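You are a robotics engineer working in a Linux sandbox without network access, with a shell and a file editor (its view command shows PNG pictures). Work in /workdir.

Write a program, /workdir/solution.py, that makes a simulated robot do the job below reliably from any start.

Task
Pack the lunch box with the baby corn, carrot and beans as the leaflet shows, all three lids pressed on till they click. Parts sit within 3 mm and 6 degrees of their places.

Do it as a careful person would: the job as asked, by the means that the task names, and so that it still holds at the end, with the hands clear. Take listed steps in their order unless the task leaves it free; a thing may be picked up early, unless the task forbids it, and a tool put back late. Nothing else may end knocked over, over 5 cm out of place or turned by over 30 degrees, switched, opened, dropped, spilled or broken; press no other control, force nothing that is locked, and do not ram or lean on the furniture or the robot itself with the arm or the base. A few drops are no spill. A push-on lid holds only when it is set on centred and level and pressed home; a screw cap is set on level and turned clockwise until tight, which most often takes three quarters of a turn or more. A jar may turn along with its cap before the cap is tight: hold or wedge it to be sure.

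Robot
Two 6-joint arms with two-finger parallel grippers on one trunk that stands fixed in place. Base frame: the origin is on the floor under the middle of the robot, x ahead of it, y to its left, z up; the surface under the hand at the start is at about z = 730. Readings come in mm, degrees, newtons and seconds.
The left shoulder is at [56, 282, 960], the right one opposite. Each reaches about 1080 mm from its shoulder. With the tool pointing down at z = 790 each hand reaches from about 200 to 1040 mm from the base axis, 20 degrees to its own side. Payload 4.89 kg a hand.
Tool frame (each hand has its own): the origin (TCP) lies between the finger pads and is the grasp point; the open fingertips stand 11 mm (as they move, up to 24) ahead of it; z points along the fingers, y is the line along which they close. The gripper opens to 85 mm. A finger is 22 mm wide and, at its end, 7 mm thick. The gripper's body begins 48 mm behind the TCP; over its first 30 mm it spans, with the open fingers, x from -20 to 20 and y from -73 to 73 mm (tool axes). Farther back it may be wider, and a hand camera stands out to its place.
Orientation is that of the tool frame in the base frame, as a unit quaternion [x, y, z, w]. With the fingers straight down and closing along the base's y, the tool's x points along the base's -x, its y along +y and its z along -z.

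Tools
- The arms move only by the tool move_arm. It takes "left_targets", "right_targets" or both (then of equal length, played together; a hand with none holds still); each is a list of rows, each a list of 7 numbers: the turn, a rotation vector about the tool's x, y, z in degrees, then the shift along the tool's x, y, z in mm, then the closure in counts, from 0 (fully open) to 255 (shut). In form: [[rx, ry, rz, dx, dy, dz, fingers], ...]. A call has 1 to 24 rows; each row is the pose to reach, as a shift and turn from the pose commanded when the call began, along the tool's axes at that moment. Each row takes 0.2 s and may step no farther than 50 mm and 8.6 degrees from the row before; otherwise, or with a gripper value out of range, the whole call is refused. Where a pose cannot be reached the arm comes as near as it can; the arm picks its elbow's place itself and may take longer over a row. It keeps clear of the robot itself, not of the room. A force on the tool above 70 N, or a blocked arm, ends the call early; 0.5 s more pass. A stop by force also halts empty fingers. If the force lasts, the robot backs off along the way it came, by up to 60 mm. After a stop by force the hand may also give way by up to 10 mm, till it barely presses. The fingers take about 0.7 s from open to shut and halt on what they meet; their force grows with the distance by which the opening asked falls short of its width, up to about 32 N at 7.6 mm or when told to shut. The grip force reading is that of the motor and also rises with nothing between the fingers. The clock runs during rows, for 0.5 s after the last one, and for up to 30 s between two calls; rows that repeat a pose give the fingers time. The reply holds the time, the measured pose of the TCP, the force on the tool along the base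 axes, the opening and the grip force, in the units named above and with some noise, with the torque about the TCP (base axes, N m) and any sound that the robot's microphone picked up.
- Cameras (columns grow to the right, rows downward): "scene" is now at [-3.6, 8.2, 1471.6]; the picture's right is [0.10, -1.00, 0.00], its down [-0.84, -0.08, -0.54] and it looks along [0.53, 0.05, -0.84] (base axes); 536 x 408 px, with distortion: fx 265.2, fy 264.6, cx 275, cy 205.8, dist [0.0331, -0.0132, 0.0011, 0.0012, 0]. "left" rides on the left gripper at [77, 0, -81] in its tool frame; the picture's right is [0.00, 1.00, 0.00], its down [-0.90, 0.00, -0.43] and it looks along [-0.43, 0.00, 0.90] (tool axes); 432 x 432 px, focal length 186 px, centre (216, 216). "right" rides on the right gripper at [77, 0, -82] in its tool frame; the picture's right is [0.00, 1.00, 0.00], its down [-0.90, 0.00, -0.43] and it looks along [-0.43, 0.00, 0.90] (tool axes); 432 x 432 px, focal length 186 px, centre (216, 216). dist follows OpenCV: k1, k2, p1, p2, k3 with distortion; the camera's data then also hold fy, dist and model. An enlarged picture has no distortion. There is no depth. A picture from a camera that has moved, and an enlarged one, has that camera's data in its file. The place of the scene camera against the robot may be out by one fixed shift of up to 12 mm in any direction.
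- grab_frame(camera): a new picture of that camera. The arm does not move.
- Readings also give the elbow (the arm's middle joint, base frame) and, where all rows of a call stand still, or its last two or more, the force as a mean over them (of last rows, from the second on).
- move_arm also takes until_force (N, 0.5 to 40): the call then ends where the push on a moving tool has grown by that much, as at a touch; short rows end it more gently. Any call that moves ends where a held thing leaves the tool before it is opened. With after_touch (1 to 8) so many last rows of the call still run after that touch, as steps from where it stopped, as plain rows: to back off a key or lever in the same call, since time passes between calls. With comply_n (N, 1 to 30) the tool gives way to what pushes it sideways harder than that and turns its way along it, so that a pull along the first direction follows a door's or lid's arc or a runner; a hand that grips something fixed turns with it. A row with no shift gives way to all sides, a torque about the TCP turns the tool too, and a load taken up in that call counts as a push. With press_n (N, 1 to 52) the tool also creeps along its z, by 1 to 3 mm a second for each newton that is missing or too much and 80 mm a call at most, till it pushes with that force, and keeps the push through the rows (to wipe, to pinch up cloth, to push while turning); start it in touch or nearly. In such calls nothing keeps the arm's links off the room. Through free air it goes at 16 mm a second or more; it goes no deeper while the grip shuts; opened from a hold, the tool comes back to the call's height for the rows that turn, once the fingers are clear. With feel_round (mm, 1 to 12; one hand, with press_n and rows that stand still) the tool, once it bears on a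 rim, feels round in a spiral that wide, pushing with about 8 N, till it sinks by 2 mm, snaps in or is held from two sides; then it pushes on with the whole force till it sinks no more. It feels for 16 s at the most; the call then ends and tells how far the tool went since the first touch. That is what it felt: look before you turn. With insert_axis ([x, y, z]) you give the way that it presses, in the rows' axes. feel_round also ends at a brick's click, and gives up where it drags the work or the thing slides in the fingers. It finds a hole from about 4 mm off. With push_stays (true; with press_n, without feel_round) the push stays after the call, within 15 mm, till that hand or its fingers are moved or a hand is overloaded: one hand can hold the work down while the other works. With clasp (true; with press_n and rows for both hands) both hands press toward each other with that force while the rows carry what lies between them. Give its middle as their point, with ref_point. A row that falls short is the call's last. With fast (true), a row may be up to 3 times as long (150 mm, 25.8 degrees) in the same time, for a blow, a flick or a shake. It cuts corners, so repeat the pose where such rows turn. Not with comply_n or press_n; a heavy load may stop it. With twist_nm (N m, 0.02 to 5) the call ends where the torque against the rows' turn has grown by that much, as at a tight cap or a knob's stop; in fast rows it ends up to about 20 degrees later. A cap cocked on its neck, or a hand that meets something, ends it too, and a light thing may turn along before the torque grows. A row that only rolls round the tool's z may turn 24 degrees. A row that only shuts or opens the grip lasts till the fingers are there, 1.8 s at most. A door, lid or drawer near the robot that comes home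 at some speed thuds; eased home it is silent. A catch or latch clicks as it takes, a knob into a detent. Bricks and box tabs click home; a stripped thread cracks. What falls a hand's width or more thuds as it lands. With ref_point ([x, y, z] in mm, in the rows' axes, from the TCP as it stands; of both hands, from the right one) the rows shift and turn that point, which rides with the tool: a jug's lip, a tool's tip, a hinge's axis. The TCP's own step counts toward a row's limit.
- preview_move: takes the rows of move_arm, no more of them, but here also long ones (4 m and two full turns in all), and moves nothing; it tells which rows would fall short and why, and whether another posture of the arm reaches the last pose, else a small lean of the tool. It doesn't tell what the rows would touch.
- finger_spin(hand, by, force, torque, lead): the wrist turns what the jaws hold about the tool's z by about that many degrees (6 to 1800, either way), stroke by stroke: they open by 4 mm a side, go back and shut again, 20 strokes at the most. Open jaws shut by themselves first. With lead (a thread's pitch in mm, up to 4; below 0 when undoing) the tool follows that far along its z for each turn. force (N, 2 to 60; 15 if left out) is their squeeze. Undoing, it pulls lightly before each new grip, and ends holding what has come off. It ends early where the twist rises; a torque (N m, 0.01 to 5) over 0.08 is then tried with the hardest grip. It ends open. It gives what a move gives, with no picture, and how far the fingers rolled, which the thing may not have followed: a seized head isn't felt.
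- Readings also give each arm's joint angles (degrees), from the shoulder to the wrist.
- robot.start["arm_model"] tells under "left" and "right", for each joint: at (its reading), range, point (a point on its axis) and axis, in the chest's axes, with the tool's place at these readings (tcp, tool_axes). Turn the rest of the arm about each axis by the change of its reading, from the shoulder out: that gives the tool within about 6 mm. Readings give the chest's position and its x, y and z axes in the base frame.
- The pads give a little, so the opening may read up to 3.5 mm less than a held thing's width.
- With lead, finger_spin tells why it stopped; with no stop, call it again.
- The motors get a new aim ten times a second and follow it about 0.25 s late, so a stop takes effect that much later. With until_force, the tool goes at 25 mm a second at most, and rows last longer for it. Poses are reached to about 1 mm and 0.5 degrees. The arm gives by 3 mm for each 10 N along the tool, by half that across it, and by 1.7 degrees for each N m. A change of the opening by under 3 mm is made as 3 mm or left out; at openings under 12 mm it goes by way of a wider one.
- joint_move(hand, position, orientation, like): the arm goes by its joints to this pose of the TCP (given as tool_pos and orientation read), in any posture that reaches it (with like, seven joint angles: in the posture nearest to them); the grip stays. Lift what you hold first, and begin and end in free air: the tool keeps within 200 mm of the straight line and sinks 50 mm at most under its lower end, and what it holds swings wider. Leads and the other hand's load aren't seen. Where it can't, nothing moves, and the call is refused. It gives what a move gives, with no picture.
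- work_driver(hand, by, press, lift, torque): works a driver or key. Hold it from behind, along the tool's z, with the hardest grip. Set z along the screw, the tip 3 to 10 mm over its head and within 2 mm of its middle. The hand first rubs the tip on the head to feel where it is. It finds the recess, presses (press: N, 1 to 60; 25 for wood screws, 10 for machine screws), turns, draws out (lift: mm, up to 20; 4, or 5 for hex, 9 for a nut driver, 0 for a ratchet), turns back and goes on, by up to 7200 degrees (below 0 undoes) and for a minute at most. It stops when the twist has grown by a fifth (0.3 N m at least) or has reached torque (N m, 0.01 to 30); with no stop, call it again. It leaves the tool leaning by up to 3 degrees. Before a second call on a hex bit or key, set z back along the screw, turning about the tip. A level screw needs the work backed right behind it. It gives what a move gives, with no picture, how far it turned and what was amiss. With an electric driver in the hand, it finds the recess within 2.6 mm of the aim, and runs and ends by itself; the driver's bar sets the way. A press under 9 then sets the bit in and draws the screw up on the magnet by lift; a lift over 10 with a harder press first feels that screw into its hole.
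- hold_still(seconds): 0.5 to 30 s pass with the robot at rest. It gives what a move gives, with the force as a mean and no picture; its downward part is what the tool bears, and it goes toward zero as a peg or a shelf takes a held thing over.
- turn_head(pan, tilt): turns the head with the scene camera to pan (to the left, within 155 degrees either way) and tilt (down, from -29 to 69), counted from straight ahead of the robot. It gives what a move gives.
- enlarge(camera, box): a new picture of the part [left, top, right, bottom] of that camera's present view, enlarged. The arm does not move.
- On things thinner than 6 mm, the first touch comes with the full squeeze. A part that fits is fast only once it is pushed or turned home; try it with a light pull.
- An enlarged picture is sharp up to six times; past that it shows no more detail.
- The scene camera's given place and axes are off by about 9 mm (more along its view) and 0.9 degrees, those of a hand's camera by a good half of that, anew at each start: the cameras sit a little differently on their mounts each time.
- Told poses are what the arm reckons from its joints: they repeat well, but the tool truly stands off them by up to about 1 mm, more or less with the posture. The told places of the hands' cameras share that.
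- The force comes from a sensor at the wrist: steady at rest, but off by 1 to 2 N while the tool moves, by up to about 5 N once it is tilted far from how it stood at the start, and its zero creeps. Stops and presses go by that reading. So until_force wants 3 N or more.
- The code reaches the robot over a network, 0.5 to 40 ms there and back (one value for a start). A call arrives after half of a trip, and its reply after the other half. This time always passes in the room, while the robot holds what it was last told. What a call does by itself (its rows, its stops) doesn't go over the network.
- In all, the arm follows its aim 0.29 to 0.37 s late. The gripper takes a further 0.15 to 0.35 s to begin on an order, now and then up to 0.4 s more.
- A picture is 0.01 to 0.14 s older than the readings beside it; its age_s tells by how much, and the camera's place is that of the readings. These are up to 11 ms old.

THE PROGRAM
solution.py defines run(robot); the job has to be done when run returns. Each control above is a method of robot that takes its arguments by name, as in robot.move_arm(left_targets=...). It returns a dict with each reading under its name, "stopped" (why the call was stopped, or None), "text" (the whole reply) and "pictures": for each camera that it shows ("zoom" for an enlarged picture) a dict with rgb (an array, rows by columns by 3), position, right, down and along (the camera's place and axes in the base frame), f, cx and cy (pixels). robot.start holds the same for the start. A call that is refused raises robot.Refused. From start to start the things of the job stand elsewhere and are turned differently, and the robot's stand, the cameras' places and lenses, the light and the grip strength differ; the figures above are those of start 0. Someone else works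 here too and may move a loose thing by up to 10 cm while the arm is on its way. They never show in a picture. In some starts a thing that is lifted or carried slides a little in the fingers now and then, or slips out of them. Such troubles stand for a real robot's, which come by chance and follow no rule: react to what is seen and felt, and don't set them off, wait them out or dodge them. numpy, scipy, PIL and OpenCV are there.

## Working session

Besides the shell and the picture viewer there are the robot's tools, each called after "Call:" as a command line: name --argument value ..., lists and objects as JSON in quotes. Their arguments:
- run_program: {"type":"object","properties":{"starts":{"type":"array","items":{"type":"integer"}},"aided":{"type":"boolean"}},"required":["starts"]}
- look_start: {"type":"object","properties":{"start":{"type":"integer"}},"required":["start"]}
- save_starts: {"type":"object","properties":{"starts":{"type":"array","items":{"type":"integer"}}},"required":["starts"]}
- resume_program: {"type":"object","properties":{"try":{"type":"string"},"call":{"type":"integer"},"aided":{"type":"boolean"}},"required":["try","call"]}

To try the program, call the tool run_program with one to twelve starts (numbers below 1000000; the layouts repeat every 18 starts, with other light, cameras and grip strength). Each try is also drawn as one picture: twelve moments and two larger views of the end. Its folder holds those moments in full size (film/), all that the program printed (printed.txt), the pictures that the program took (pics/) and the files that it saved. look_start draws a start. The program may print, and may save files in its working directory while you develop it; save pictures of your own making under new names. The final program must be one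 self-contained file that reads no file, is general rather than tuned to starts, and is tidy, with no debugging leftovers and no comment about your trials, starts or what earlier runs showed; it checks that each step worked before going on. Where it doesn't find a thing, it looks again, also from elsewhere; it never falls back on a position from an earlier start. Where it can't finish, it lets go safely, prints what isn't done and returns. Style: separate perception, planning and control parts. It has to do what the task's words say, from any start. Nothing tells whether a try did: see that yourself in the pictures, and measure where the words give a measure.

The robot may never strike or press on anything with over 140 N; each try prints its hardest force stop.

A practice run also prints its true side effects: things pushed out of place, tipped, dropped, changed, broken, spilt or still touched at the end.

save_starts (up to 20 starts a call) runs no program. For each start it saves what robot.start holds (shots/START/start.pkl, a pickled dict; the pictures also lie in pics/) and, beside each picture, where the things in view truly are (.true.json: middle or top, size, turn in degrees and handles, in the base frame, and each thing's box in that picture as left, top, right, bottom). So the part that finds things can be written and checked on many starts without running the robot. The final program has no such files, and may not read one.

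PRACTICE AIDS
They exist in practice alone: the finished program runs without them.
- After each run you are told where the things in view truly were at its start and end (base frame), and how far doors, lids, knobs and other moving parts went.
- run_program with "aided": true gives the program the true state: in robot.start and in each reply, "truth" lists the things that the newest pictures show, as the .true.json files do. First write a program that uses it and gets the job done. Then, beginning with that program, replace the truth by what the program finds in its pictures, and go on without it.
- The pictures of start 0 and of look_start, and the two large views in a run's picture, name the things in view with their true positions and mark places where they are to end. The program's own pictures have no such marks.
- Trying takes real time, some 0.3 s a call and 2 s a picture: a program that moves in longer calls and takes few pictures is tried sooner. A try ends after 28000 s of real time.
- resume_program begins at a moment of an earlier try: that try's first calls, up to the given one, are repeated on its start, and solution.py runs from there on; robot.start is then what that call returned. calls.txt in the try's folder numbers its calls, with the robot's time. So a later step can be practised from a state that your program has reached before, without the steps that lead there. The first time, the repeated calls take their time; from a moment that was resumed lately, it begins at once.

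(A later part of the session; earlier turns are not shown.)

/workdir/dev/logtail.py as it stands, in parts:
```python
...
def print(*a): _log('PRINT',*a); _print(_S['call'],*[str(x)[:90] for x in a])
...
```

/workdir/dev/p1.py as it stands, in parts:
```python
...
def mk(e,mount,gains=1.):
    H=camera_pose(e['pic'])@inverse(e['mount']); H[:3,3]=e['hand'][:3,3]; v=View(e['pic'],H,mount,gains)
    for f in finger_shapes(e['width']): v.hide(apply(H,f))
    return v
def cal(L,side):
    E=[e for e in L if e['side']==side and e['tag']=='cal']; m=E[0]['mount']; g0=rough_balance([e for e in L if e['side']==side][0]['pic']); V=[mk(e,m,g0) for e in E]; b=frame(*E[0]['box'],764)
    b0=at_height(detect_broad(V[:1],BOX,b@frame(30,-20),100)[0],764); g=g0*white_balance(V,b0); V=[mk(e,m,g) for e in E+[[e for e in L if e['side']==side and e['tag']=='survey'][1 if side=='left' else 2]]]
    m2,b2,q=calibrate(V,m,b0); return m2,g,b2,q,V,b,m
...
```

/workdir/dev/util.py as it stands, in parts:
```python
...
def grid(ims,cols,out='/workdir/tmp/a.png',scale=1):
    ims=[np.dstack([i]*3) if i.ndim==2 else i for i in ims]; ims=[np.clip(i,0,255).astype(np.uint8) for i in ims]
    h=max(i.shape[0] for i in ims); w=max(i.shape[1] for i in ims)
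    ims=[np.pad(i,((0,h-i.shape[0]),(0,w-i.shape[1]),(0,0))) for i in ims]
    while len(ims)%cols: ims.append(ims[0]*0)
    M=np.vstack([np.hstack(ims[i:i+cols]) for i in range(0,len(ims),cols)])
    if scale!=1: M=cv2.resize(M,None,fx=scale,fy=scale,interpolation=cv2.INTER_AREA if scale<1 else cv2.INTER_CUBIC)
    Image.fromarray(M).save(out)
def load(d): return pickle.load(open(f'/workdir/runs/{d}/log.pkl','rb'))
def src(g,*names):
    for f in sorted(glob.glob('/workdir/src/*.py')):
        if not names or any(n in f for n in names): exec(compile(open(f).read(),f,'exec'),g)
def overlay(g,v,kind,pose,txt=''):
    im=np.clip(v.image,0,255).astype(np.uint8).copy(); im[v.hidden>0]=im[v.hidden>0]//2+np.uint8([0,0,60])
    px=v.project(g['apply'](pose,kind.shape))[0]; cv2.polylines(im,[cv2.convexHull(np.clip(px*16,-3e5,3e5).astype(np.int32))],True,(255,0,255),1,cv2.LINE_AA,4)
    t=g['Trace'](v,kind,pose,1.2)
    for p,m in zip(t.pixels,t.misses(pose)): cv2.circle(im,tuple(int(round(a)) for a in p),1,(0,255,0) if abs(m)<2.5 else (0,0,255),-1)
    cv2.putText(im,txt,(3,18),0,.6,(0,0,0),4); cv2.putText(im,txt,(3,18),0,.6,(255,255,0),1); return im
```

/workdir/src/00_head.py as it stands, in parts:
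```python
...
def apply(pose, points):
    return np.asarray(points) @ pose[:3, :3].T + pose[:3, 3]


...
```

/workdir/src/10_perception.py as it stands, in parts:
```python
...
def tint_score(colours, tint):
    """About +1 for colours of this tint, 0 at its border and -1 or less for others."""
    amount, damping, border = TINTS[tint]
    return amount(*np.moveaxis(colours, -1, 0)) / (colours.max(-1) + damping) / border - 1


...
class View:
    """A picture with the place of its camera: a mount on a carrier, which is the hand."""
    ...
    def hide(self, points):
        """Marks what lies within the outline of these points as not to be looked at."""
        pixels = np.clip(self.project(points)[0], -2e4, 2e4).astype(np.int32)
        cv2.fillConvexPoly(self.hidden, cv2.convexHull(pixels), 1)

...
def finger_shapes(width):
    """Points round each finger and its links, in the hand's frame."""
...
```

Call:
run_program --starts '[2,8]' --aided true

```text
start 2: the program ran to its end; ended at 379 s after 232 calls; force stops 0; side effects: lb divider1 is still touched; picture: runs/016_start2/film.png
truly, at the start (base frame, mm): divider middle [597.0, -45.0, 757.0], turned 0.0 degrees; divider middle [597.0, -195.0, 757.0], turned 0.0 degrees; baby corn cob middle [642.0, 231.0, 749.0], turned 56.0 degrees; carrot baton middle [632.0, 125.0, 748.0], turned -70.0 degrees; trimmed bean middle [440.0, 259.0, 747.0], turned 2.0 degrees; baby corn cob middle [551.0, 137.0, 749.0], turned -149.0 degrees; carrot baton middle [534.0, 285.0, 747.0], turned -111.0 degrees; trimmed bean middle [377.0, 207.0, 747.0], turned 12.0 degrees; baby corn cob middle [697.0, 7.0, 737.0], turned 79.0 degrees; carrot baton middle [343.0, -81.0, 748.0], turned -68.0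 degrees; trimmed bean middle [434.0, 148.0, 747.0], turned -35.0 degrees; sauce pot middle [339.0, -217.0, 753.0], turned 109.0 degrees; short chopstick middle [365.0, -395.0, 754.0], turned -90.0 degrees; short chopstick middle [405.0, -395.0, 754.0], turned -90.0 degrees; sauce pot lid middle [453.0, -370.0, 748.0], turned -90.0 degrees; lunch box lid middle [613.0, -395.0, 752.0], turned -90.0 degrees
truly, at the end (base frame, mm): divider middle [487.0, -83.0, 761.0], turned 92.0 degrees; divider middle [478.0, -439.0, 1007.0], turned -90.0 degrees; baby corn cob middle [642.0, 231.0, 749.0], turned 57.0 degrees; carrot baton middle [632.0, 125.0, 748.0], turned -70.0 degrees; trimmed bean middle [440.0, 259.0, 747.0], turned 2.0 degrees; baby corn cob middle [551.0, 137.0, 749.0], turned -149.0 degrees; carrot baton middle [534.0, 287.0, 746.0], turned -112.0 degrees; trimmed bean middle [377.0, 207.0, 747.0], turned 12.0 degrees; baby corn cob middle [697.0, 7.0, 737.0], turned 79.0 degrees; carrot baton middle [343.0, -81.0, 748.0], turned -67.0 degrees; trimmed bean middle [434.0, 148.0, 747.0], turned -35.0 degrees; sauce pot middle [339.0, -217.0, 753.0], turned 109.0 degrees; short chopstick middle [365.0, -395.0, 754.0], turned -90.0 degrees; short chopstick middle [405.0, -395.0, 754.0], turned -90.0 degrees; sauce pot lid middle [453.0, -370.0, 748.0], turned -90.0 degrees; lunch box lid middle [613.0, -395.0, 752.0], turned -90.0 degrees
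114 Trying again: the divider does not go in
133 Trying again: the divider does not go in
148 Trying again: the divider does not go in
165 Trying again: the divider does not go in
173 Trying again: the divider has to be taken afresh
196 Trying again: the divider does not go in
211 Trying again: the divider does not go in
229 Trying again: the divider does not go in
231 Not done divider

start 8: the program ran to its end; ended at 337 s after 206 calls; force stops 0; side effects: lb divider0 is still touched; picture: runs/016_start8/film.png
truly, at the start (base frame, mm): divider middle [697.0, 55.0, 757.0], turned 0.0 degrees; divider middle [697.0, -95.0, 757.0], turned 0.0 degrees; baby corn cob middle [724.0, 414.0, 737.0], turned 160.0 degrees; carrot baton middle [446.0, 363.0, 748.0], turned 16.0 degrees; trimmed bean middle [624.0, 337.0, 747.0], turned -79.0 degrees; baby corn cob middle [677.0, 235.0, 749.0], turned 152.0 degrees; carrot baton middle [780.0, 283.0, 746.0], turned 169.0 degrees; trimmed bean middle [536.0, 206.0, 747.0], turned 13.0 degrees; baby corn cob middle [477.0, 280.0, 749.0], turned 16.0 degrees; carrot baton middle [668.0, 25.0, 748.0], turned -85.0 degrees; trimmed bean middle [449.0, 77.0, 747.0], turned -37.0 degrees; sauce pot middle [436.0, -46.0, 753.0], turned -180.0 degrees; short chopstick middle [465.0, -295.0, 754.0], turned -90.0 degrees; short chopstick middle [505.0, -295.0, 754.0], turned -90.0 degrees; sauce pot lid middle [553.0, -270.0, 748.0], turned -90.0 degrees; lunch box lid middle [713.0, -295.0, 752.0], turned -90.0 degrees
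truly, at the end (base frame, mm): divider middle [479.0, 440.0, 1006.0], turned 90.0 degrees; divider middle [697.0, -95.0, 757.0], turned 0.0 degrees; baby corn cob middle [724.0, 414.0, 737.0], turned 160.0 degrees; carrot baton middle [446.0, 363.0, 748.0], turned 16.0 degrees; trimmed bean middle [624.0, 337.0, 747.0], turned -79.0 degrees; baby corn cob middle [677.0, 235.0, 749.0], turned 152.0 degrees; carrot baton middle [782.0, 283.0, 746.0], turned 169.0 degrees; trimmed bean middle [536.0, 206.0, 747.0], turned 13.0 degrees; baby corn cob middle [477.0, 280.0, 749.0], turned 16.0 degrees; carrot baton middle [668.0, 25.0, 748.0], turned -85.0 degrees; trimmed bean middle [449.0, 77.0, 747.0], turned -37.0 degrees; sauce pot middle [436.0, -46.0, 753.0], turned -180.0 degrees; short chopstick middle [465.0, -295.0, 754.0], turned -90.0 degrees; short chopstick middle [505.0, -295.0, 754.0], turned -90.0 degrees; sauce pot lid middle [553.0, -270.0, 748.0], turned -90.0 degrees; lunch box lid middle [713.0, -295.0, 752.0], turned -90.0 degrees
87 Trying again: the divider does not go in
104 Trying again: the divider does not go in
121 Trying again: the divider does not go in
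129 Trying again: the divider has to be taken afresh
154 Trying again: the divider does not go in
170 Trying again: the divider does not go in
188 Trying again: the divider does not go in
203 Trying again: the divider does not go in
205 Not done divider
```

```bash
cd /workdir && grep -v -E "sightings|calibrate_camera/travel" runs/016_start2/log.txt | head -75 | cut -c1-230
```

```text
[2 3s]    l survey/use/park/travel/move 10 [479.9, 439.9, 1029.5, -0.1, 0.0, 0.1] F [0.6, 0.1, 0.3] T [-0.02, 0.07, -0.02] w 85.3 0.1 
[4 4s] fit #0 survey/calibrate_camera/detect_broad box [468.7, -121.4, 767.1, -0.5, -0.0, 0.0] d [-0.1, -9.6, 3.1, -0.5, -0.0, 0.0] q 1.0
[15 20s] CAL [0.13, 2.14, 4.09, -0.29, 0.24, -0.29] [473.21, -120.17, 764.0, -0.0, -0.0, 0.0] 1.0
[16 26s]    r survey/overlook/travel/move 23 [503.3, -370.6, 1070.2, -0.1, -0.2, 0.1] F [-0.3, 0.1, -0.1] T [0.0, -0.05, 0.02] w 85.3 0.1 
[30 36s]    r survey/use/park/travel/move 5 [479.4, -439.6, 1030.2, -0.1, -0.2, 0.1] F [-0.1, 0.3, 0.4] T [-0.03, -0.01, 0.03] w 85.3 0.0 
[32 40s] fit #53 survey/calibrate_camera/detect_broad box [472.4, -116.3, 764.0, -0.5, -0.0, 0.0] d [-2.4, 5.4, -0.0, -0.5, -0.0, 0.0] q 1.0
[43 55s] CAL [-1.88, 1.94, 0.58, -0.4, -0.06, 0.11] [474.38, -119.86, 764.0, -0.02, -0.0, 0.0] 1.0
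[44 61s]    l survey/overlook/travel/move 23 [504.0, 130.3, 1069.7, 0.0, -0.2, 0.0] F [0.6, -0.6, 0.4] T [0.08, 0.07, 0.03] w 85.3 0.1 
[63 61s] fit #106 survey/detect_broad board [503.1, -120.0, 736.0, -0.1, -0.0, 0.0] d [1.7, -7.6, 0.0, -0.1, -0.0, 0.0] q 0.72
[63 61s] NOTE divider [[598.0, -46.0, 757.0, 90.0], [598.0, -194.0, 757.0, 90.0]] of [([598.0, -46.0], 0.78), ([598.0, -194.0], 0.78), ([598.0, -196.0], 0.76), ([598.0, -44.0], 0.76), ([538.0, 132.0], 0.63), ([672.0, 48.0], 0.35),
[63 61s] NOTE baby corn [[549.0, 138.0, 760.0, -150.0], [637.0, 229.0, 762.0, 56.0], [695.0, 10.0, 743.0, 95.0]] of [([549.0, 138.0], 1.0), ([637.0, 229.0], 0.97), ([695.0, 10.0], 0.8), ([436.0, 150.0], 0.58)]
[63 61s] NOTE carrot [[632.0, 126.0, 752.0, 111.0], [535.0, 286.0, 747.0, 69.0]] of [([632.0, 126.0], 1.0), ([535.0, 286.0], 1.0)]
[63 61s] NOTE bean [[441.0, 258.0, 754.0, 5.0], [435.0, 149.0, 750.0, 145.0], [379.0, 207.0, 753.0, 10.0]] of [([441.0, 258.0], 1.0), ([435.0, 149.0], 1.0), ([379.0, 207.0], 1.0)]
[63 61s] NOTE sauce pot [[339.0, -218.0, 753.0, 0.0]] of [([339.0, -218.0], 1.0), ([440.0, -186.0], 0.55), ([514.0, -191.0], 0.54), ([469.0, -192.0], 0.51), ([443.0, -195.0], 0.44)]
[63 61s] NOTE sauce pot lid [[453.0, -371.0, 753.0, 0.0]] of [([453.0, -371.0], 1.0)]
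[63 61s] NOTE box lid [[507.0, -395.0, 760.0, 90.0]] of [([507.0, -395.0], 0.6), ([607.0, -389.0], 0.51)]
[63 61s] NOTE chopstick [[405.0, -396.0, 755.0, -90.0], [366.0, -396.0, 757.0, -90.0]] of [([405.0, -396.0], 0.99), ([366.0, -396.0], 0.93)]
[63 61s] NOTE chopstick cover [[507.0, -388.0, 749.0, 90.0]] of [([507.0, -388.0], 0.75), ([613.0, -390.0], 0.49)]
[63 61s] ===== divider [0.0, 40.0, -2.5, 0.0]
[64 73s]    l fetch/inspect/travel/move 14 [527.5, -75.9, 889.9, -90.0, 0.2, 0.2] F [0.3, 0.1, 0.0] T [-0.03, 0.05, 0.04] w 85.3 0.1 
[66 73s] recognise #107 fetch/inspect divider [598.4, -45.0, 757.5, 90.0, 0.0, 0.1] d [3.6, 2.4, 0.0, 0.5, 0.0, 0.1] q 0.79 ERR [1.4, -0.0, 0.5] 0.0 0
[67 75s]    l fetch/inspect/travel/move 5 [598.2, -45.0, 844.5, -89.9, 0.2, 0.0] F [0.2, -0.8, 1.0] T [0.09, 0.03, 0.01] w 85.3 0.0 
[68 75s] fit #108 fetch/inspect divider [598.1, -44.9, 757.8, 90.0, -0.0, 0.6] d [0.1, 0.3, 0.3, 0.0, -0.1, 0.5] q 0.86 ERR [1.1, 0.1, 0.8] 0.0 0
[68 75s] fit #109 fetch/inspect divider [598.1, -44.9, 757.8, 90.0, -0.1, 0.5] d [3.7, 2.6, 0.3, 0.5, -0.1, 0.5] q 0.8 ERR [1.1, 0.1, 0.8] 0.0 0
[69 75s] GRASP divider [598.1, -44.9, 757.5, 90.0, -0.0, 0.0] hold [0.0, 0.0, -23.7, -180.0, -0.0, 0.0] 15.6 -6.5
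[70 78s]    l fetch/travel/move 5 [598.1, -44.8, 808.9, -89.9, 0.2, 0.0] F [0.0, -0.8, 0.5] T [0.08, -0.02, 0.03] w 15.5 0.1 
[71 80s]    l fetch/probe 7 [598.3, -44.8, 780.9, -89.9, 0.2, 0.0] F [1.2, 0.2, 1.5] T [-0.05, 0.16, 0.03] w 15.5 0.0 
[72 82s]    l fetch/grip 1 [598.1, -44.9, 780.8, -90.0, 0.2, 0.0] F [-0.6, -0.2, 1.5] T [-0.01, 0.12, -0.01] w 3.6 28.3 
[73 86s]    l put/travel/move 17 [509.2, -80.1, 859.8, -0.2, -0.2, -0.1] F [0.9, -0.3, 0.1] T [0.05, 0.14, 0.01] w 3.6 28.6 
[74 86s] fit #110 put/check_hold divider [509.4, -80.1, 836.8, 179.8, -0.7, 0.1] d [-0.1, -0.0, 0.3, -0.0, -1.0, 0.0] q 0.86 ERR [1.4, -0.1, 0.8] 90.0 0
[75 86s] fit #111 put/check_base box [474.3, -119.7, 764.0, -0.0, -0.0, 0.0] d [-0.1, 0.2, 0.0, -0.0, -0.0, 0.0] q 1.0
[76 87s]    l put/move 4 [474.0, -79.9, 859.7, -0.2, -0.6, -0.1] F [1.3, -0.6, 0.4] T [0.09, 0.19, 0.02] w 3.6 28.5 
[77 88s]    l put/seat/move 3 [473.7, -79.6, 829.6, -0.2, -1.0, -0.1] F [0.3, -0.7, 0.5] T [0.07, 0.06, 0.03] w 3.6 28.5 
[78 90s]    l put/seat/settle 3 [473.7, -79.6, 829.6, 0.0, -0.9, -0.1] F [0.6, 0.6, 0.5] T [-0.09, 0.09, 0.0] w 3.6 28.7 
[78 90s] SETTLE 1 [-0.15, 0.13, 0.09, -0.2, -0.18, -0.12] [-0.15, 0.13, 0.09, 0.03, -0.06, -0.11]
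[79 95s]    l put/seat/probe 24 [474.1, -80.1, 794.1, 0.0, -0.9, -0.1] F [-0.1, -0.2, 0.9] T [0.02, -0.02, 0.03] w 3.6 28.0 
[80 97s]    l put/seat/probe 7 [474.3, -79.5, 785.6, 0.0, -0.9, -0.1] F [0.1, -0.6, 1.1] T [0.04, 0.09, 0.03] w 3.6 28.3 stopped in row 7 (left hand): the force on the tool changed by as much as w
[81 99s]    l put/grip 1 [474.3, -79.5, 785.6, 0.0, -0.9, -0.1] F [0.6, 0.2, 0.4] T [-0.06, 0.09, 0.03] w 7.9 0.1 
[82 100s]    l finish/check_place/travel/move 4 [474.2, -79.7, 844.6, 0.0, -0.9, -0.1] F [0.2, -0.7, 0.3] T [0.1, 0.04, 0.0] w 7.9 0.1 
[83 103s]    l finish/check_place/travel/move 4 [524.2, -79.6, 844.9, 0.0, 0.1, 0.1] F [-0.5, 0.2, 0.9] T [-0.07, -0.07, 0.02] w 85.3 0.0 
[84 103s] fit #112 finish/check_place divider [474.8, -79.3, 761.5, 0.1, -0.0, 0.0] d [0.5, 0.4, 0.0, 0.1, -0.0, 0.0] q 1.0 ERR [0.8, 0.7, 0.5] 90.0 0
[85 103s] fit #113 finish/check_place/check_base box [474.2, -119.7, 764.0, -0.1, -0.0, 0.0] d [-0.1, 0.0, 0.0, -0.0, -0.0, 0.0] q 1.0
[85 103s] PLACED divider [0.6, 0.4, 0.0, 0.1, -0.0, 0.0]
[85 103s] ===== divider [0.0, -10.0, -2.5, 0.0]
[86 106s]    l fetch/inspect/arm_for/use/park/travel/move 14 [480.0, 440.4, 1030.3, -0.0, 0.1, -0.1] F [0.3, -0.4, -0.2] T [0.05, 0.04, -0.01] w 85.3 0.0 
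[87 110s]    r fetch/inspect/travel/move 14 [528.4, -162.6, 890.2, 90.0, -0.3, -0.2] F [-0.4, -0.4, 0.2] T [0.07, -0.08, 0.05] w 85.3 0.1 
[89 110s] recognise #114 fetch/inspect divider [597.6, -195.1, 757.5, 90.0, -0.0, -0.3] d [-2.8, 2.1, 0.0, 0.4, -0.0, -0.3] q 0.84 ERR [0.6, -0.1, 0.5] 0.0 0
[90 112s]    r fetch/inspect/travel/move 5 [597.7, -194.7, 845.9, 90.0, -0.3, -0.2] F [-0.5, -0.1, 0.2] T [-0.01, -0.07, 0.04] w 85.3 0.0 
[91 112s] fit #115 fetch/inspect divider [597.3, -195.2, 758.0, 89.9, 0.0, -0.5] d [-0.1, 0.2, 0.5, -0.0, 0.1, -0.3] q 0.82 ERR [0.3, -0.2, 1.0] 0.0 0
[91 112s] fit #116 fetch/inspect divider [597.2, -195.2, 758.0, 90.0, 0.1, -0.2] d [-2.9, 2.4, 0.5, 0.4, 0.1, -0.2] q 0.78 ERR [0.2, -0.2, 1.0] 0.0 0
[92 112s] GRASP divider [597.3, -195.2, 757.5, 89.9, -0.0, 0.0] hold [0.0, 0.0, -23.7, 0.0, -0.0, 0.0] 15.6 -6.5
[93 114s]    r fetch/travel/move 5 [597.9, -194.7, 810.3, 90.0, -0.3, -0.2] F [-0.3, -0.1, 0.7] T [0.01, -0.07, 0.04] w 15.1 0.1 
[94 116s]    r fetch/probe 7 [598.1, -194.4, 782.2, 90.0, -0.3, -0.2] F [-0.5, -0.2, 0.9] T [0.02, -0.08, 0.05] w 15.1 0.2 
[95 118s]    r fetch/grip 1 [597.3, -194.3, 782.2, 90.0, -0.3, 0.2] F [-2.6, 0.2, 1.0] T [-0.02, 0.07, 0.03] w 3.6 27.8 
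[96 122s]    r put/travel/move 17 [510.2, -129.1, 861.6, 0.0, -0.1, 0.0] F [0.4, -0.3, -0.1] T [0.06, 0.02, 0.02] w 3.6 28.7 
[97 122s] fit #117 put/check_hold divider [509.7, -129.1, 837.8, 0.0, 3.2, -0.0] d [0.6, 0.0, 0.9, -0.0, 3.0, 0.0] q 0.87 ERR [-0.3, -0.1, 0.8] -90.0 0
[98 122s] fit #118 put/check_base box [473.2, -120.0, 764.0, -0.0, -0.0, 0.0] d [-1.0, -0.3, 0.0, 0.0, -0.0, 0.0] q 1.0
[99 123s]    r put/move 4 [472.6, -129.5, 861.6, -0.0, -3.4, 0.3] F [0.4, -0.3, 0.3] T [0.06, 0.03, 0.05] w 3.6 28.3 
[100 125s]    r put/seat/move 3 [473.0, -129.4, 831.1, -0.0, -3.4, 0.3] F [-0.1, -0.5, 0.9] T [0.06, -0.01, 0.05] w 3.6 28.7 
[101 126s]    r put/seat/settle 3 [472.1, -129.3, 830.9, 0.0, -3.4, 0.0] F [0.1, -0.2, 0.5] T [0.05, 0.0, 0.04] w 3.6 28.1 
[102 127s]    r put/seat/settle 3 [472.3, -129.8, 830.9, 0.0, -3.4, 0.0] F [0.3, 0.2, 0.7] T [-0.01, 0.02, 0.04] w 3.6 28.2 
[103 128s]    r put/seat/settle 3 [471.8, -130.2, 831.2, 0.0, -3.4, 0.0] F [0.3, 0.2, 0.0] T [-0.02, 0.06, 0.06] w 3.6 28.8 
[104 130s]    r put/seat/settle 3 [472.9, -130.7, 831.0, 0.0, -3.4, 0.0] F [0.3, -0.2, 0.5] T [0.03, 0.04, 0.05] w 3.6 28.0 
[105 131s]    r put/seat/settle 3 [472.5, -129.6, 830.6, 0.0, -3.4, 0.0] F [0.5, -0.1, 0.4] T [0.02, 0.07, 0.04] w 3.6 28.3 
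[106 132s]    r put/seat/settle 3 [472.5, -129.7, 830.5, 0.0, -3.4, 0.0] F [0.2, -0.1, 0.4] T [0.03, 0.03, 0.03] w 3.6 28.1 
[107 134s]    r put/seat/settle 3 [472.1, -130.1, 830.5, 0.0, -3.4, 0.0] F [-0.3, -0.3, 0.6] T [0.05, -0.04, 0.04] w 3.6 28.4 
[107 134s] SETTLE 7 [0.72, 0.64, 0.73, 0.01, -0.09, 0.35] [-0.21, -0.06, 0.19, 0.02, -0.09, 0.0]
[108 136s]    r put/seat/probe 24 [472.7, -130.2, 822.7, 0.0, -3.4, 0.0] F [0.2, -0.1, 0.0] T [0.02, 0.01, 0.03] w 3.6 28.6 stopped in row 8 (right hand): the force on the tool changed by as much as 
[109 141s]    r put/seat/rub 23 [472.1, -131.0, 821.1, 0.0, -3.4, 0.0] F [0.4, 0.1, 0.4] T [-0.01, 0.01, 0.01] w 3.6 28.6 
[110 145s]    r put/seat/probe 24 [473.9, -130.4, 802.8, 0.0, -3.4, 0.0] F [-0.1, 0.0, -0.5] T [0.04, 0.01, 0.05] w 3.6 28.5 stopped in row 15 (right hand): the force on the tool changed by as much as
[111 150s]    r put/seat/rub 23 [473.6, -130.8, 802.1, 0.0, -3.3, -0.1] F [-1.0, -1.2, 0.7] T [0.03, 0.07, 0.02] w 3.6 28.9 
[112 151s]    r put/seat/probe 12 [473.8, -130.4, 801.1, 0.1, -3.4, -0.0] F [-0.6, -0.1, -0.2] T [0.06, 0.03, 0.05] w 3.6 28.9 stopped in row 3 (right hand): the force on the tool changed by as much as 
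[113 156s]    r put/seat/rub 23 [473.8, -130.7, 801.1, 0.0, -3.6, -0.2] F [-0.5, -1.8, 0.7] T [-0.04, 0.09, 0.05] w 3.6 28.5 
[114 157s]    r put/seat/probe 11 [473.9, -130.6, 800.9, 0.0, -3.6, -0.1] F [-0.1, -0.2, 0.7] T [0.03, 0.1, 0.01] w 3.6 28.8 stopped in row 3 (right hand): the force on the tool changed by as much as 
[114 157s] PRINT Trying again: the divider does not go in
```

```bash
cd /workdir/dev && cat > lg.py <<'E'
from util import *
src(globals(),'00','05','10','20','30','40')
np.set_printoptions(precision=2,suppress=True,linewidth=200)
KINDS={k.name:k for k in list(globals().values()) if isinstance(k,Kind)}
class Run:
    def __init__(s,d):
        s.d=d; L=load(d); s.V=L['views']; s.F=L['fits']
    def view(s,i,hidden=None):
        e=s.V[i]; p=dict(e['pic']); p['rgb']=cv2.imdecode(p['rgb'],1); v=View(p,e['carrier'],e['mount'],e['gains']); v.e=e
        if hidden is None:
            for f in finger_shapes(e['width']): v.hide(apply(e['carrier'],f))
        else: v.hidden=np.unpackbits(hidden).reshape(v.hidden.shape)
        return v
    def views(s,n): f=s.F[n]; return [s.view(i,h) for i,h in zip(f['views'],f['hidden'])]
    def show(s,n,pose=None):
        f=s.F[n]; return [overlay(globals(),v,KINDS[f['kind']],f['pose'] if pose is None else pose,f"{s.d[-7:]} #{n} {f['who'][-14:]} q{f['q']:.2f}") for v in s.views(n)]
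if __name__=='__main__':
    ims=[]
    for a in sys.argv[1:]:
        if '_' in a: R=Run(a)
        elif a[0]=='v': ims.append(R.view(int(a[1:])).image)
        else: ims+=R.show(int(a))
    grid(ims,min(len(ims),4 if len(ims)>6 else 3),scale=1 if len(ims)<7 else .85)
E
grep -h "check_hold" ../runs/016_start*/log.txt | cut -c1-200; grep -E "sightings (box lid|carrot|chopstick cover)" ../runs/016_start2/log.txt | cut -c1-200; python lg.py 016_start2 110 117 111 112 115
```

```text
[74 86s] fit #110 put/check_hold divider [509.4, -80.1, 836.8, 179.8, -0.7, 0.1] d [-0.1, -0.0, 0.3, -0.0, -1.0, 0.0] q 0.86 ERR [1.4, -0.1, 0.8] 90.0 0
[97 122s] fit #117 put/check_hold divider [509.7, -129.1, 837.8, 0.0, 3.2, -0.0] d [0.6, 0.0, 0.9, -0.0, 3.0, 0.0] q 0.87 ERR [-0.3, -0.1, 0.8] -90.0 0
[118 162s] fit #119 put/check_hold divider [506.8, -129.2, 837.6, 0.0, 5.2, 0.1] d [-0.1, 0.0, 0.6, -0.0, 2.0, -0.0] q 0.92 ERR [-0.2, -0.2, 1.6] -90.0 0
[137 198s] fit #121 put/check_hold divider [508.0, -130.3, 836.6, 0.1, 6.0, -0.1] d [-0.1, 0.0, 0.3, -0.0, 0.9, -0.0] q 0.92 ERR [-0.0, 0.7, 1.6] -90.0 0
[152 228s] fit #123 put/check_hold divider [510.2, -130.7, 836.9, 0.1, 6.6, 0.1] d [-0.1, 0.0, 0.2, -0.0, 0.7, 0.0] q 0.92 ERR [0.2, 0.3, 1.9] -90.0 0
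[169 262s] fit #125 put/check_hold divider [511.4, -130.5, 835.8, 0.6, 6.9, -0.2] d [-0.0, -0.0, 0.2, 0.0, 0.3, -0.0] q 0.92 ERR [0.4, 0.5, 1.8] -89.0 0
[185 282s] fit #129 put/check_hold divider [514.9, -129.9, 837.0, 0.5, 3.6, -0.1] d [0.1, 0.1, 1.0, -0.0, 3.3, -0.0] q 0.87 ERR [-0.1, 0.1, 1.0] -89.0 0
[200 314s] fit #131 put/check_hold divider [516.1, -130.1, 837.5, 1.0, 5.4, -0.2] d [-0.1, -0.0, 0.5, 0.0, 1.9, -0.0] q 0.87 ERR [0.1, -0.1, 1.5] -89.0 1
[215 344s] fit #133 put/check_hold divider [517.7, -131.4, 837.2, 1.0, 6.2, 0.2] d [-0.1, 0.0, 0.3, 0.0, 1.1, -0.0] q 0.89 ERR [-0.3, -0.4, 2.2] -89.0 0
[75 85s] fit #118 put/check_hold divider [608.9, 20.6, 837.3, 179.9, -3.6, -0.0] d [-0.2, -0.1, 1.0, -0.1, -3.7, -0.0] q 0.85 ERR [0.9, 0.6, 0.3] 90.0 0
[91 118s] fit #120 put/check_hold divider [606.7, 20.9, 837.1, 179.9, -5.4, -0.1] d [0.1, 0.0, 0.5, -0.0, -1.7, -0.0] q 0.88 ERR [0.7, 0.9, 1.1] 90.0 0
[108 151s] fit #122 put/check_hold divider [607.9, 20.6, 837.0, 180.0, -6.5, 0.2] d [0.1, 0.1, 0.4, -0.0, -1.1, -0.0] q 0.92 ERR [0.9, 0.6, 2.0] 90.0 0
[125 184s] fit #124 put/check_hold divider [610.1, 21.2, 836.1, -179.9, -6.9, 0.2] d [0.0, -0.0, 0.2, -0.0, -0.6, 0.0] q 0.88 ERR [0.1, 0.2, 2.1] 90.0 0
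[141 203s] fit #128 put/check_hold divider [612.6, 20.5, 836.7, 0.2, 3.1, -0.1] d [0.0, 0.1, 0.8, -0.1, 3.0, 0.0] q 0.86 ERR [0.6, 0.5, 0.7] 90.0 0
[158 238s] fit #130 put/check_hold divider [613.1, 20.5, 836.8, -0.3, 5.3, -0.0] d [-0.2, -0.0, 0.6, 0.0, 2.1, 0.0] q 0.88 ERR [1.1, 0.5, 1.8] 90.0 0
[174 270s] fit #132 put/check_hold divider [613.8, 20.2, 836.1, -0.3, 6.3, -0.1] d [-0.1, -0.0, 0.3, -0.0, 1.0, -0.0] q 0.87 ERR [0.8, 0.2, 2.1] 90.0 0
[192 304s] fit #134 put/check_hold divider [614.8, 21.0, 836.9, 0.1, 7.0, -0.1] d [-0.1, -0.0, 0.2, 0.0, 0.7, 0.0] q 0.88 ERR [0.8, 0.0, 1.9] 90.0 0
[23 26s] recognise #33 survey/sightings box lid [611.4, -386.8, 751.5, 90.1, 0.0, 0.0] d [-3.3, 2.4, -1.0, 0.1, 0.0, 0.0] q 0.95 ERR [-1.6, 8.2, -0.5] -90.0 0
[24 26s] recognise #39 survey/sightings box lid [507.0, -394.6, 758.7, 89.7, 1.1, 0.1] d [2.3, -1.3, 6.2, -0.3, 1.1, 0.1] q 0.78 ERR [-106.0, 0.4, 6.7] -90.0 0
[25 26s] recognise #40 survey/sightings box lid [506.6, -394.8, 760.0, 89.9, 0.3, 0.0] d [-0.1, 0.4, 1.3, 0.2, 0.3, 0.0] q 0.6 ERR [-106.4, 0.2, 8.0] -90.0 0
[27 26s] recognise #45 survey/sightings chopstick cover [506.9, -383.4, 749.0, 90.1, 0.0, -0.0] d [-0.0, 1.8, -0.0, 0.1, 0.0, -0.0] q 0.81
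[28 26s] recognise #46 survey/sightings chopstick cover [506.8, -387.7, 748.8, 90.0, 0.1, -0.0] d [-4.3, 0.1, -0.2, -0.1, 0.1, -0.0] q 0.75
[28 26s] recognise #47 survey/sightings chopstick cover [613.9, -388.7, 748.8, 90.0, -0.1, 0.0] d [-2.3, 2.8, -0.2, -0.0, -0.1, 0.0] q 0.62
[55 61s] recognise #79 survey/sightings carrot [632.9, 126.3, 751.0, 109.6, 1.2, 1.5] d [-0.5, 0.1, 3.0, -0.4, 1.2, 1.5] q 1.0 ERR [0.9, 1.3, 3.0] -70.0 0
[56 61s] recognise #80 survey/sightings carrot [631.7, 126.0, 752.1, 111.0, -2.5, 2.0] d [0.2, 1.2, 1.0, 1.4, -2.5, 2.0] q 1.0 ERR [-0.3, 1.0, 4.1] -70.0 0
[56 61s] recognise #81 survey/sightings carrot [534.9, 285.9, 747.9, 69.2, 15.8, 0.9] d [3.3, 0.1, -0.1, -0.8, 15.8, 0.9] q 1.0 ERR [0.9, 0.9, 0.9] -111.0 17
[57 61s] recognise #82 survey/sightings carrot [534.9, 286.1, 747.3, 68.9, 15.5, -2.6] d [0.2, 0.1, -0.6, -0.4, 15.5, -2.6] q 1.0 ERR [0.9, 1.1, 0.3] -111.0 17
```

View /workdir/tmp/a.png

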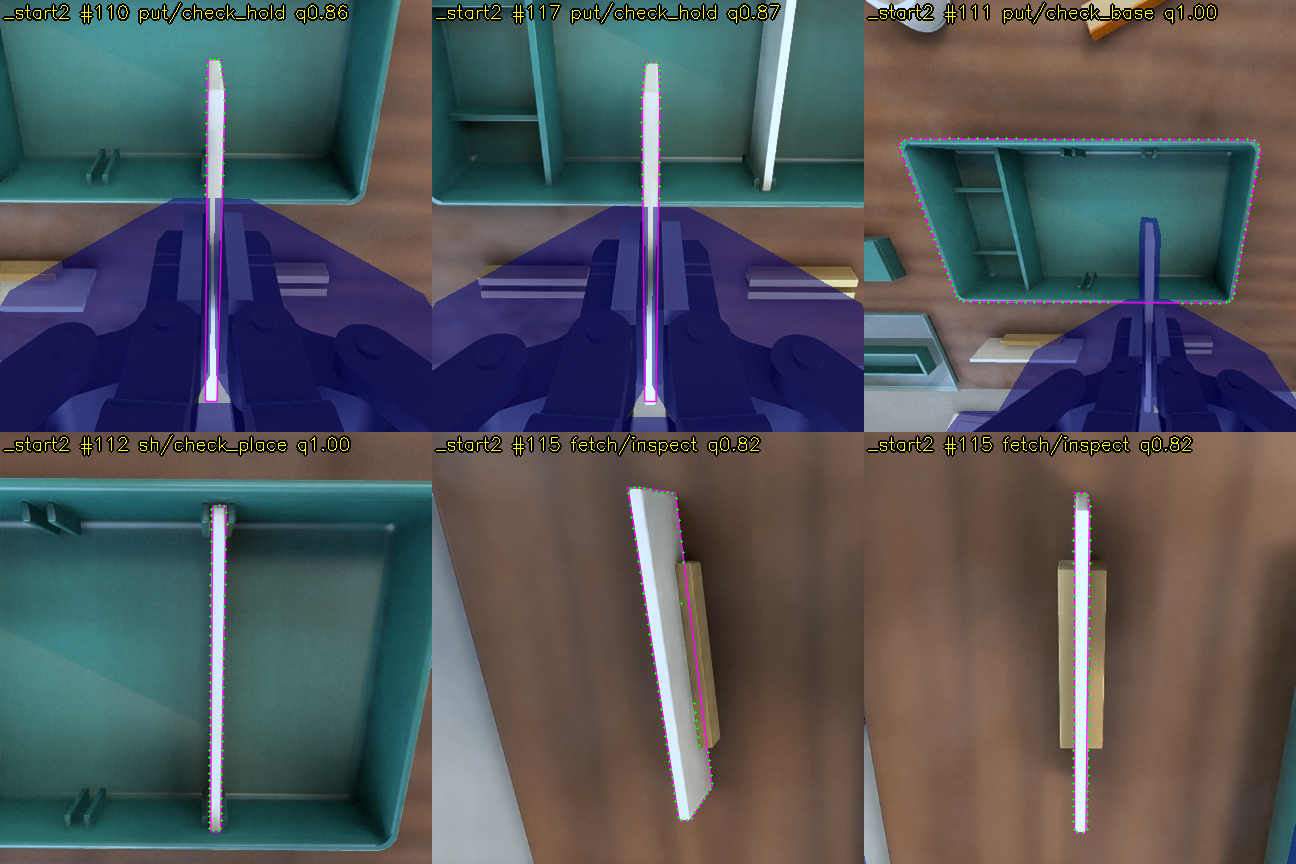

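```bash
cd /workdir/dev && python - <<'E'
from lg import *
R=Run('016_start2')
ims=[R.view(i).image for i,e in enumerate(R.V) if 'overlook' in e['who']]
for n,f in enumerate(R.F):
    if 'sightings' in f['who'] and f['kind'] in('box lid','chopstick cover') and 'sightings' in R.V[f['views'][0]]['who']: ims+=R.show(n)
grid(ims[:8],4,scale=.9)
E
```

```text
(no output)
```

View /workdir/tmp/a.png

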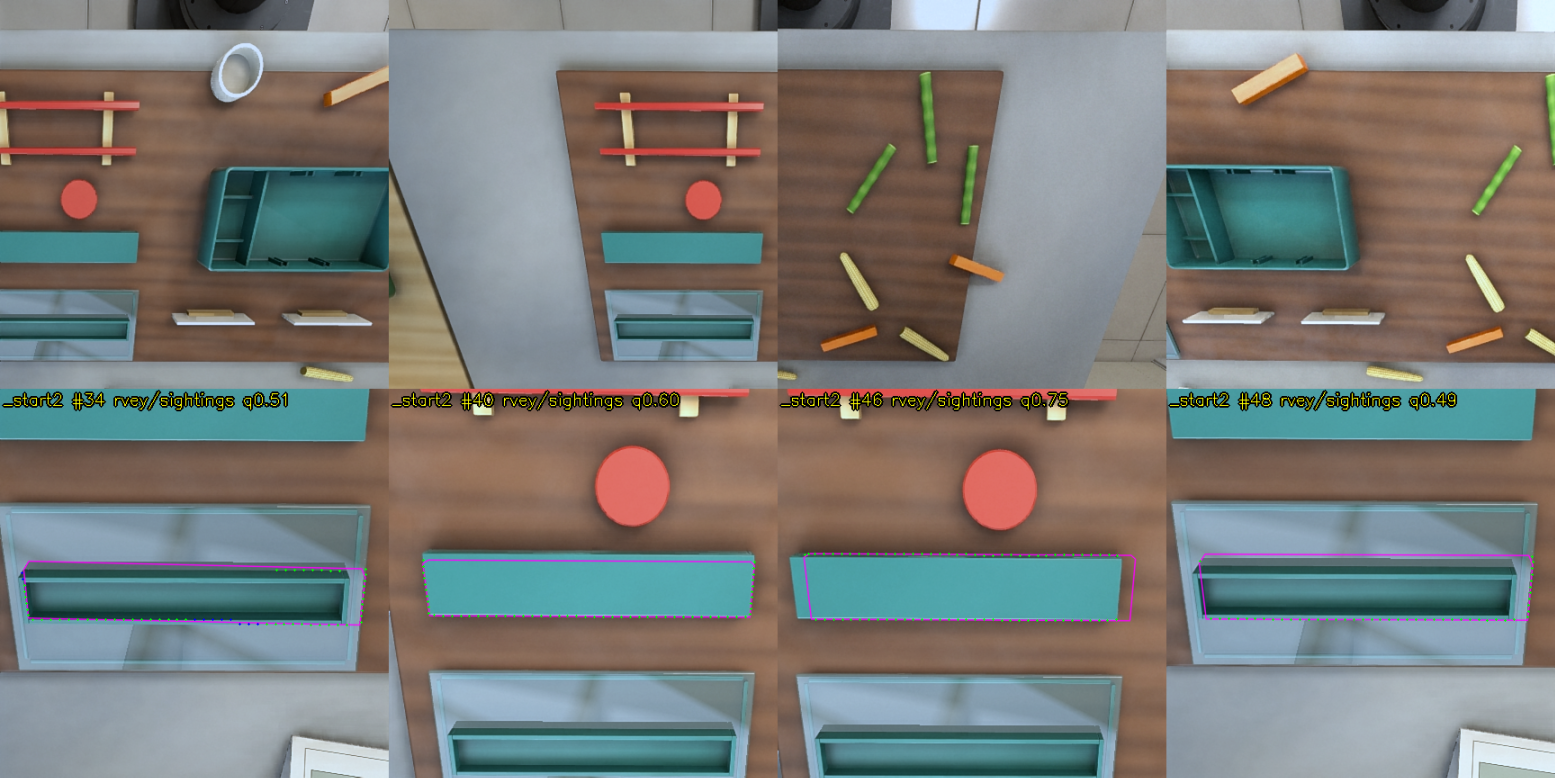

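```bash
cd /workdir/dev && python - <<'E'
from lg import *
R=Run('016_start2')
V=[R.view(i) for i,e in enumerate(R.V) if 'overlook' in e['who']]
print('glare carrot',V[3].image[86:90,112:116].mean((0,1)),V[0].image[92:95,402:405].mean((0,1)),'wood near',V[3].image[120:130,100:130].mean((0,1)),V[3].image[150:160,100:130].mean((0,1)))
print('carrot',V[2].image[298:301,222:226].mean((0,1)),V[2].image[375:378,78:82].mean((0,1)),'corn',V[2].image[308:312,88:92].mean((0,1)),V[3].image[308:312,350:354].mean((0,1)),'rest',V[1].image[135:145,263:267].mean((0,1)))
import p1
C=pickle.load(open('../tmp/cal.pkl','rb')); ims=[]
W=[R.views(34)[0]]
for s in (1,6,7,11,12,17):
    L=load(f'014_start{s}'); W+=[p1.mk(e,*C[s,e['side']]) for e in L if e['tag']=='close0 lunch box lid']
for v in W:
    sc=tint_score(v.image,'deep teal'); ims+=[v.image,cv2.applyColorMap(np.uint8(np.clip((sc+1.5)/3,0,1)*255),cv2.COLORMAP_JET)[...,::-1]]
grid(ims,6,scale=.6)
E
```

```text
glare carrot [226.36 203.46 160.94] [205.35 183.34 145.  ] wood near [131.09  97.26  77.52] [114.85  85.5   67.78]
carrot [208.36 131.82  63.66] [198.32 116.79  43.87] corn [200.98 196.33 130.83] [226.53 242.08 205.13] rest [212.84 200.46 152.99]
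```

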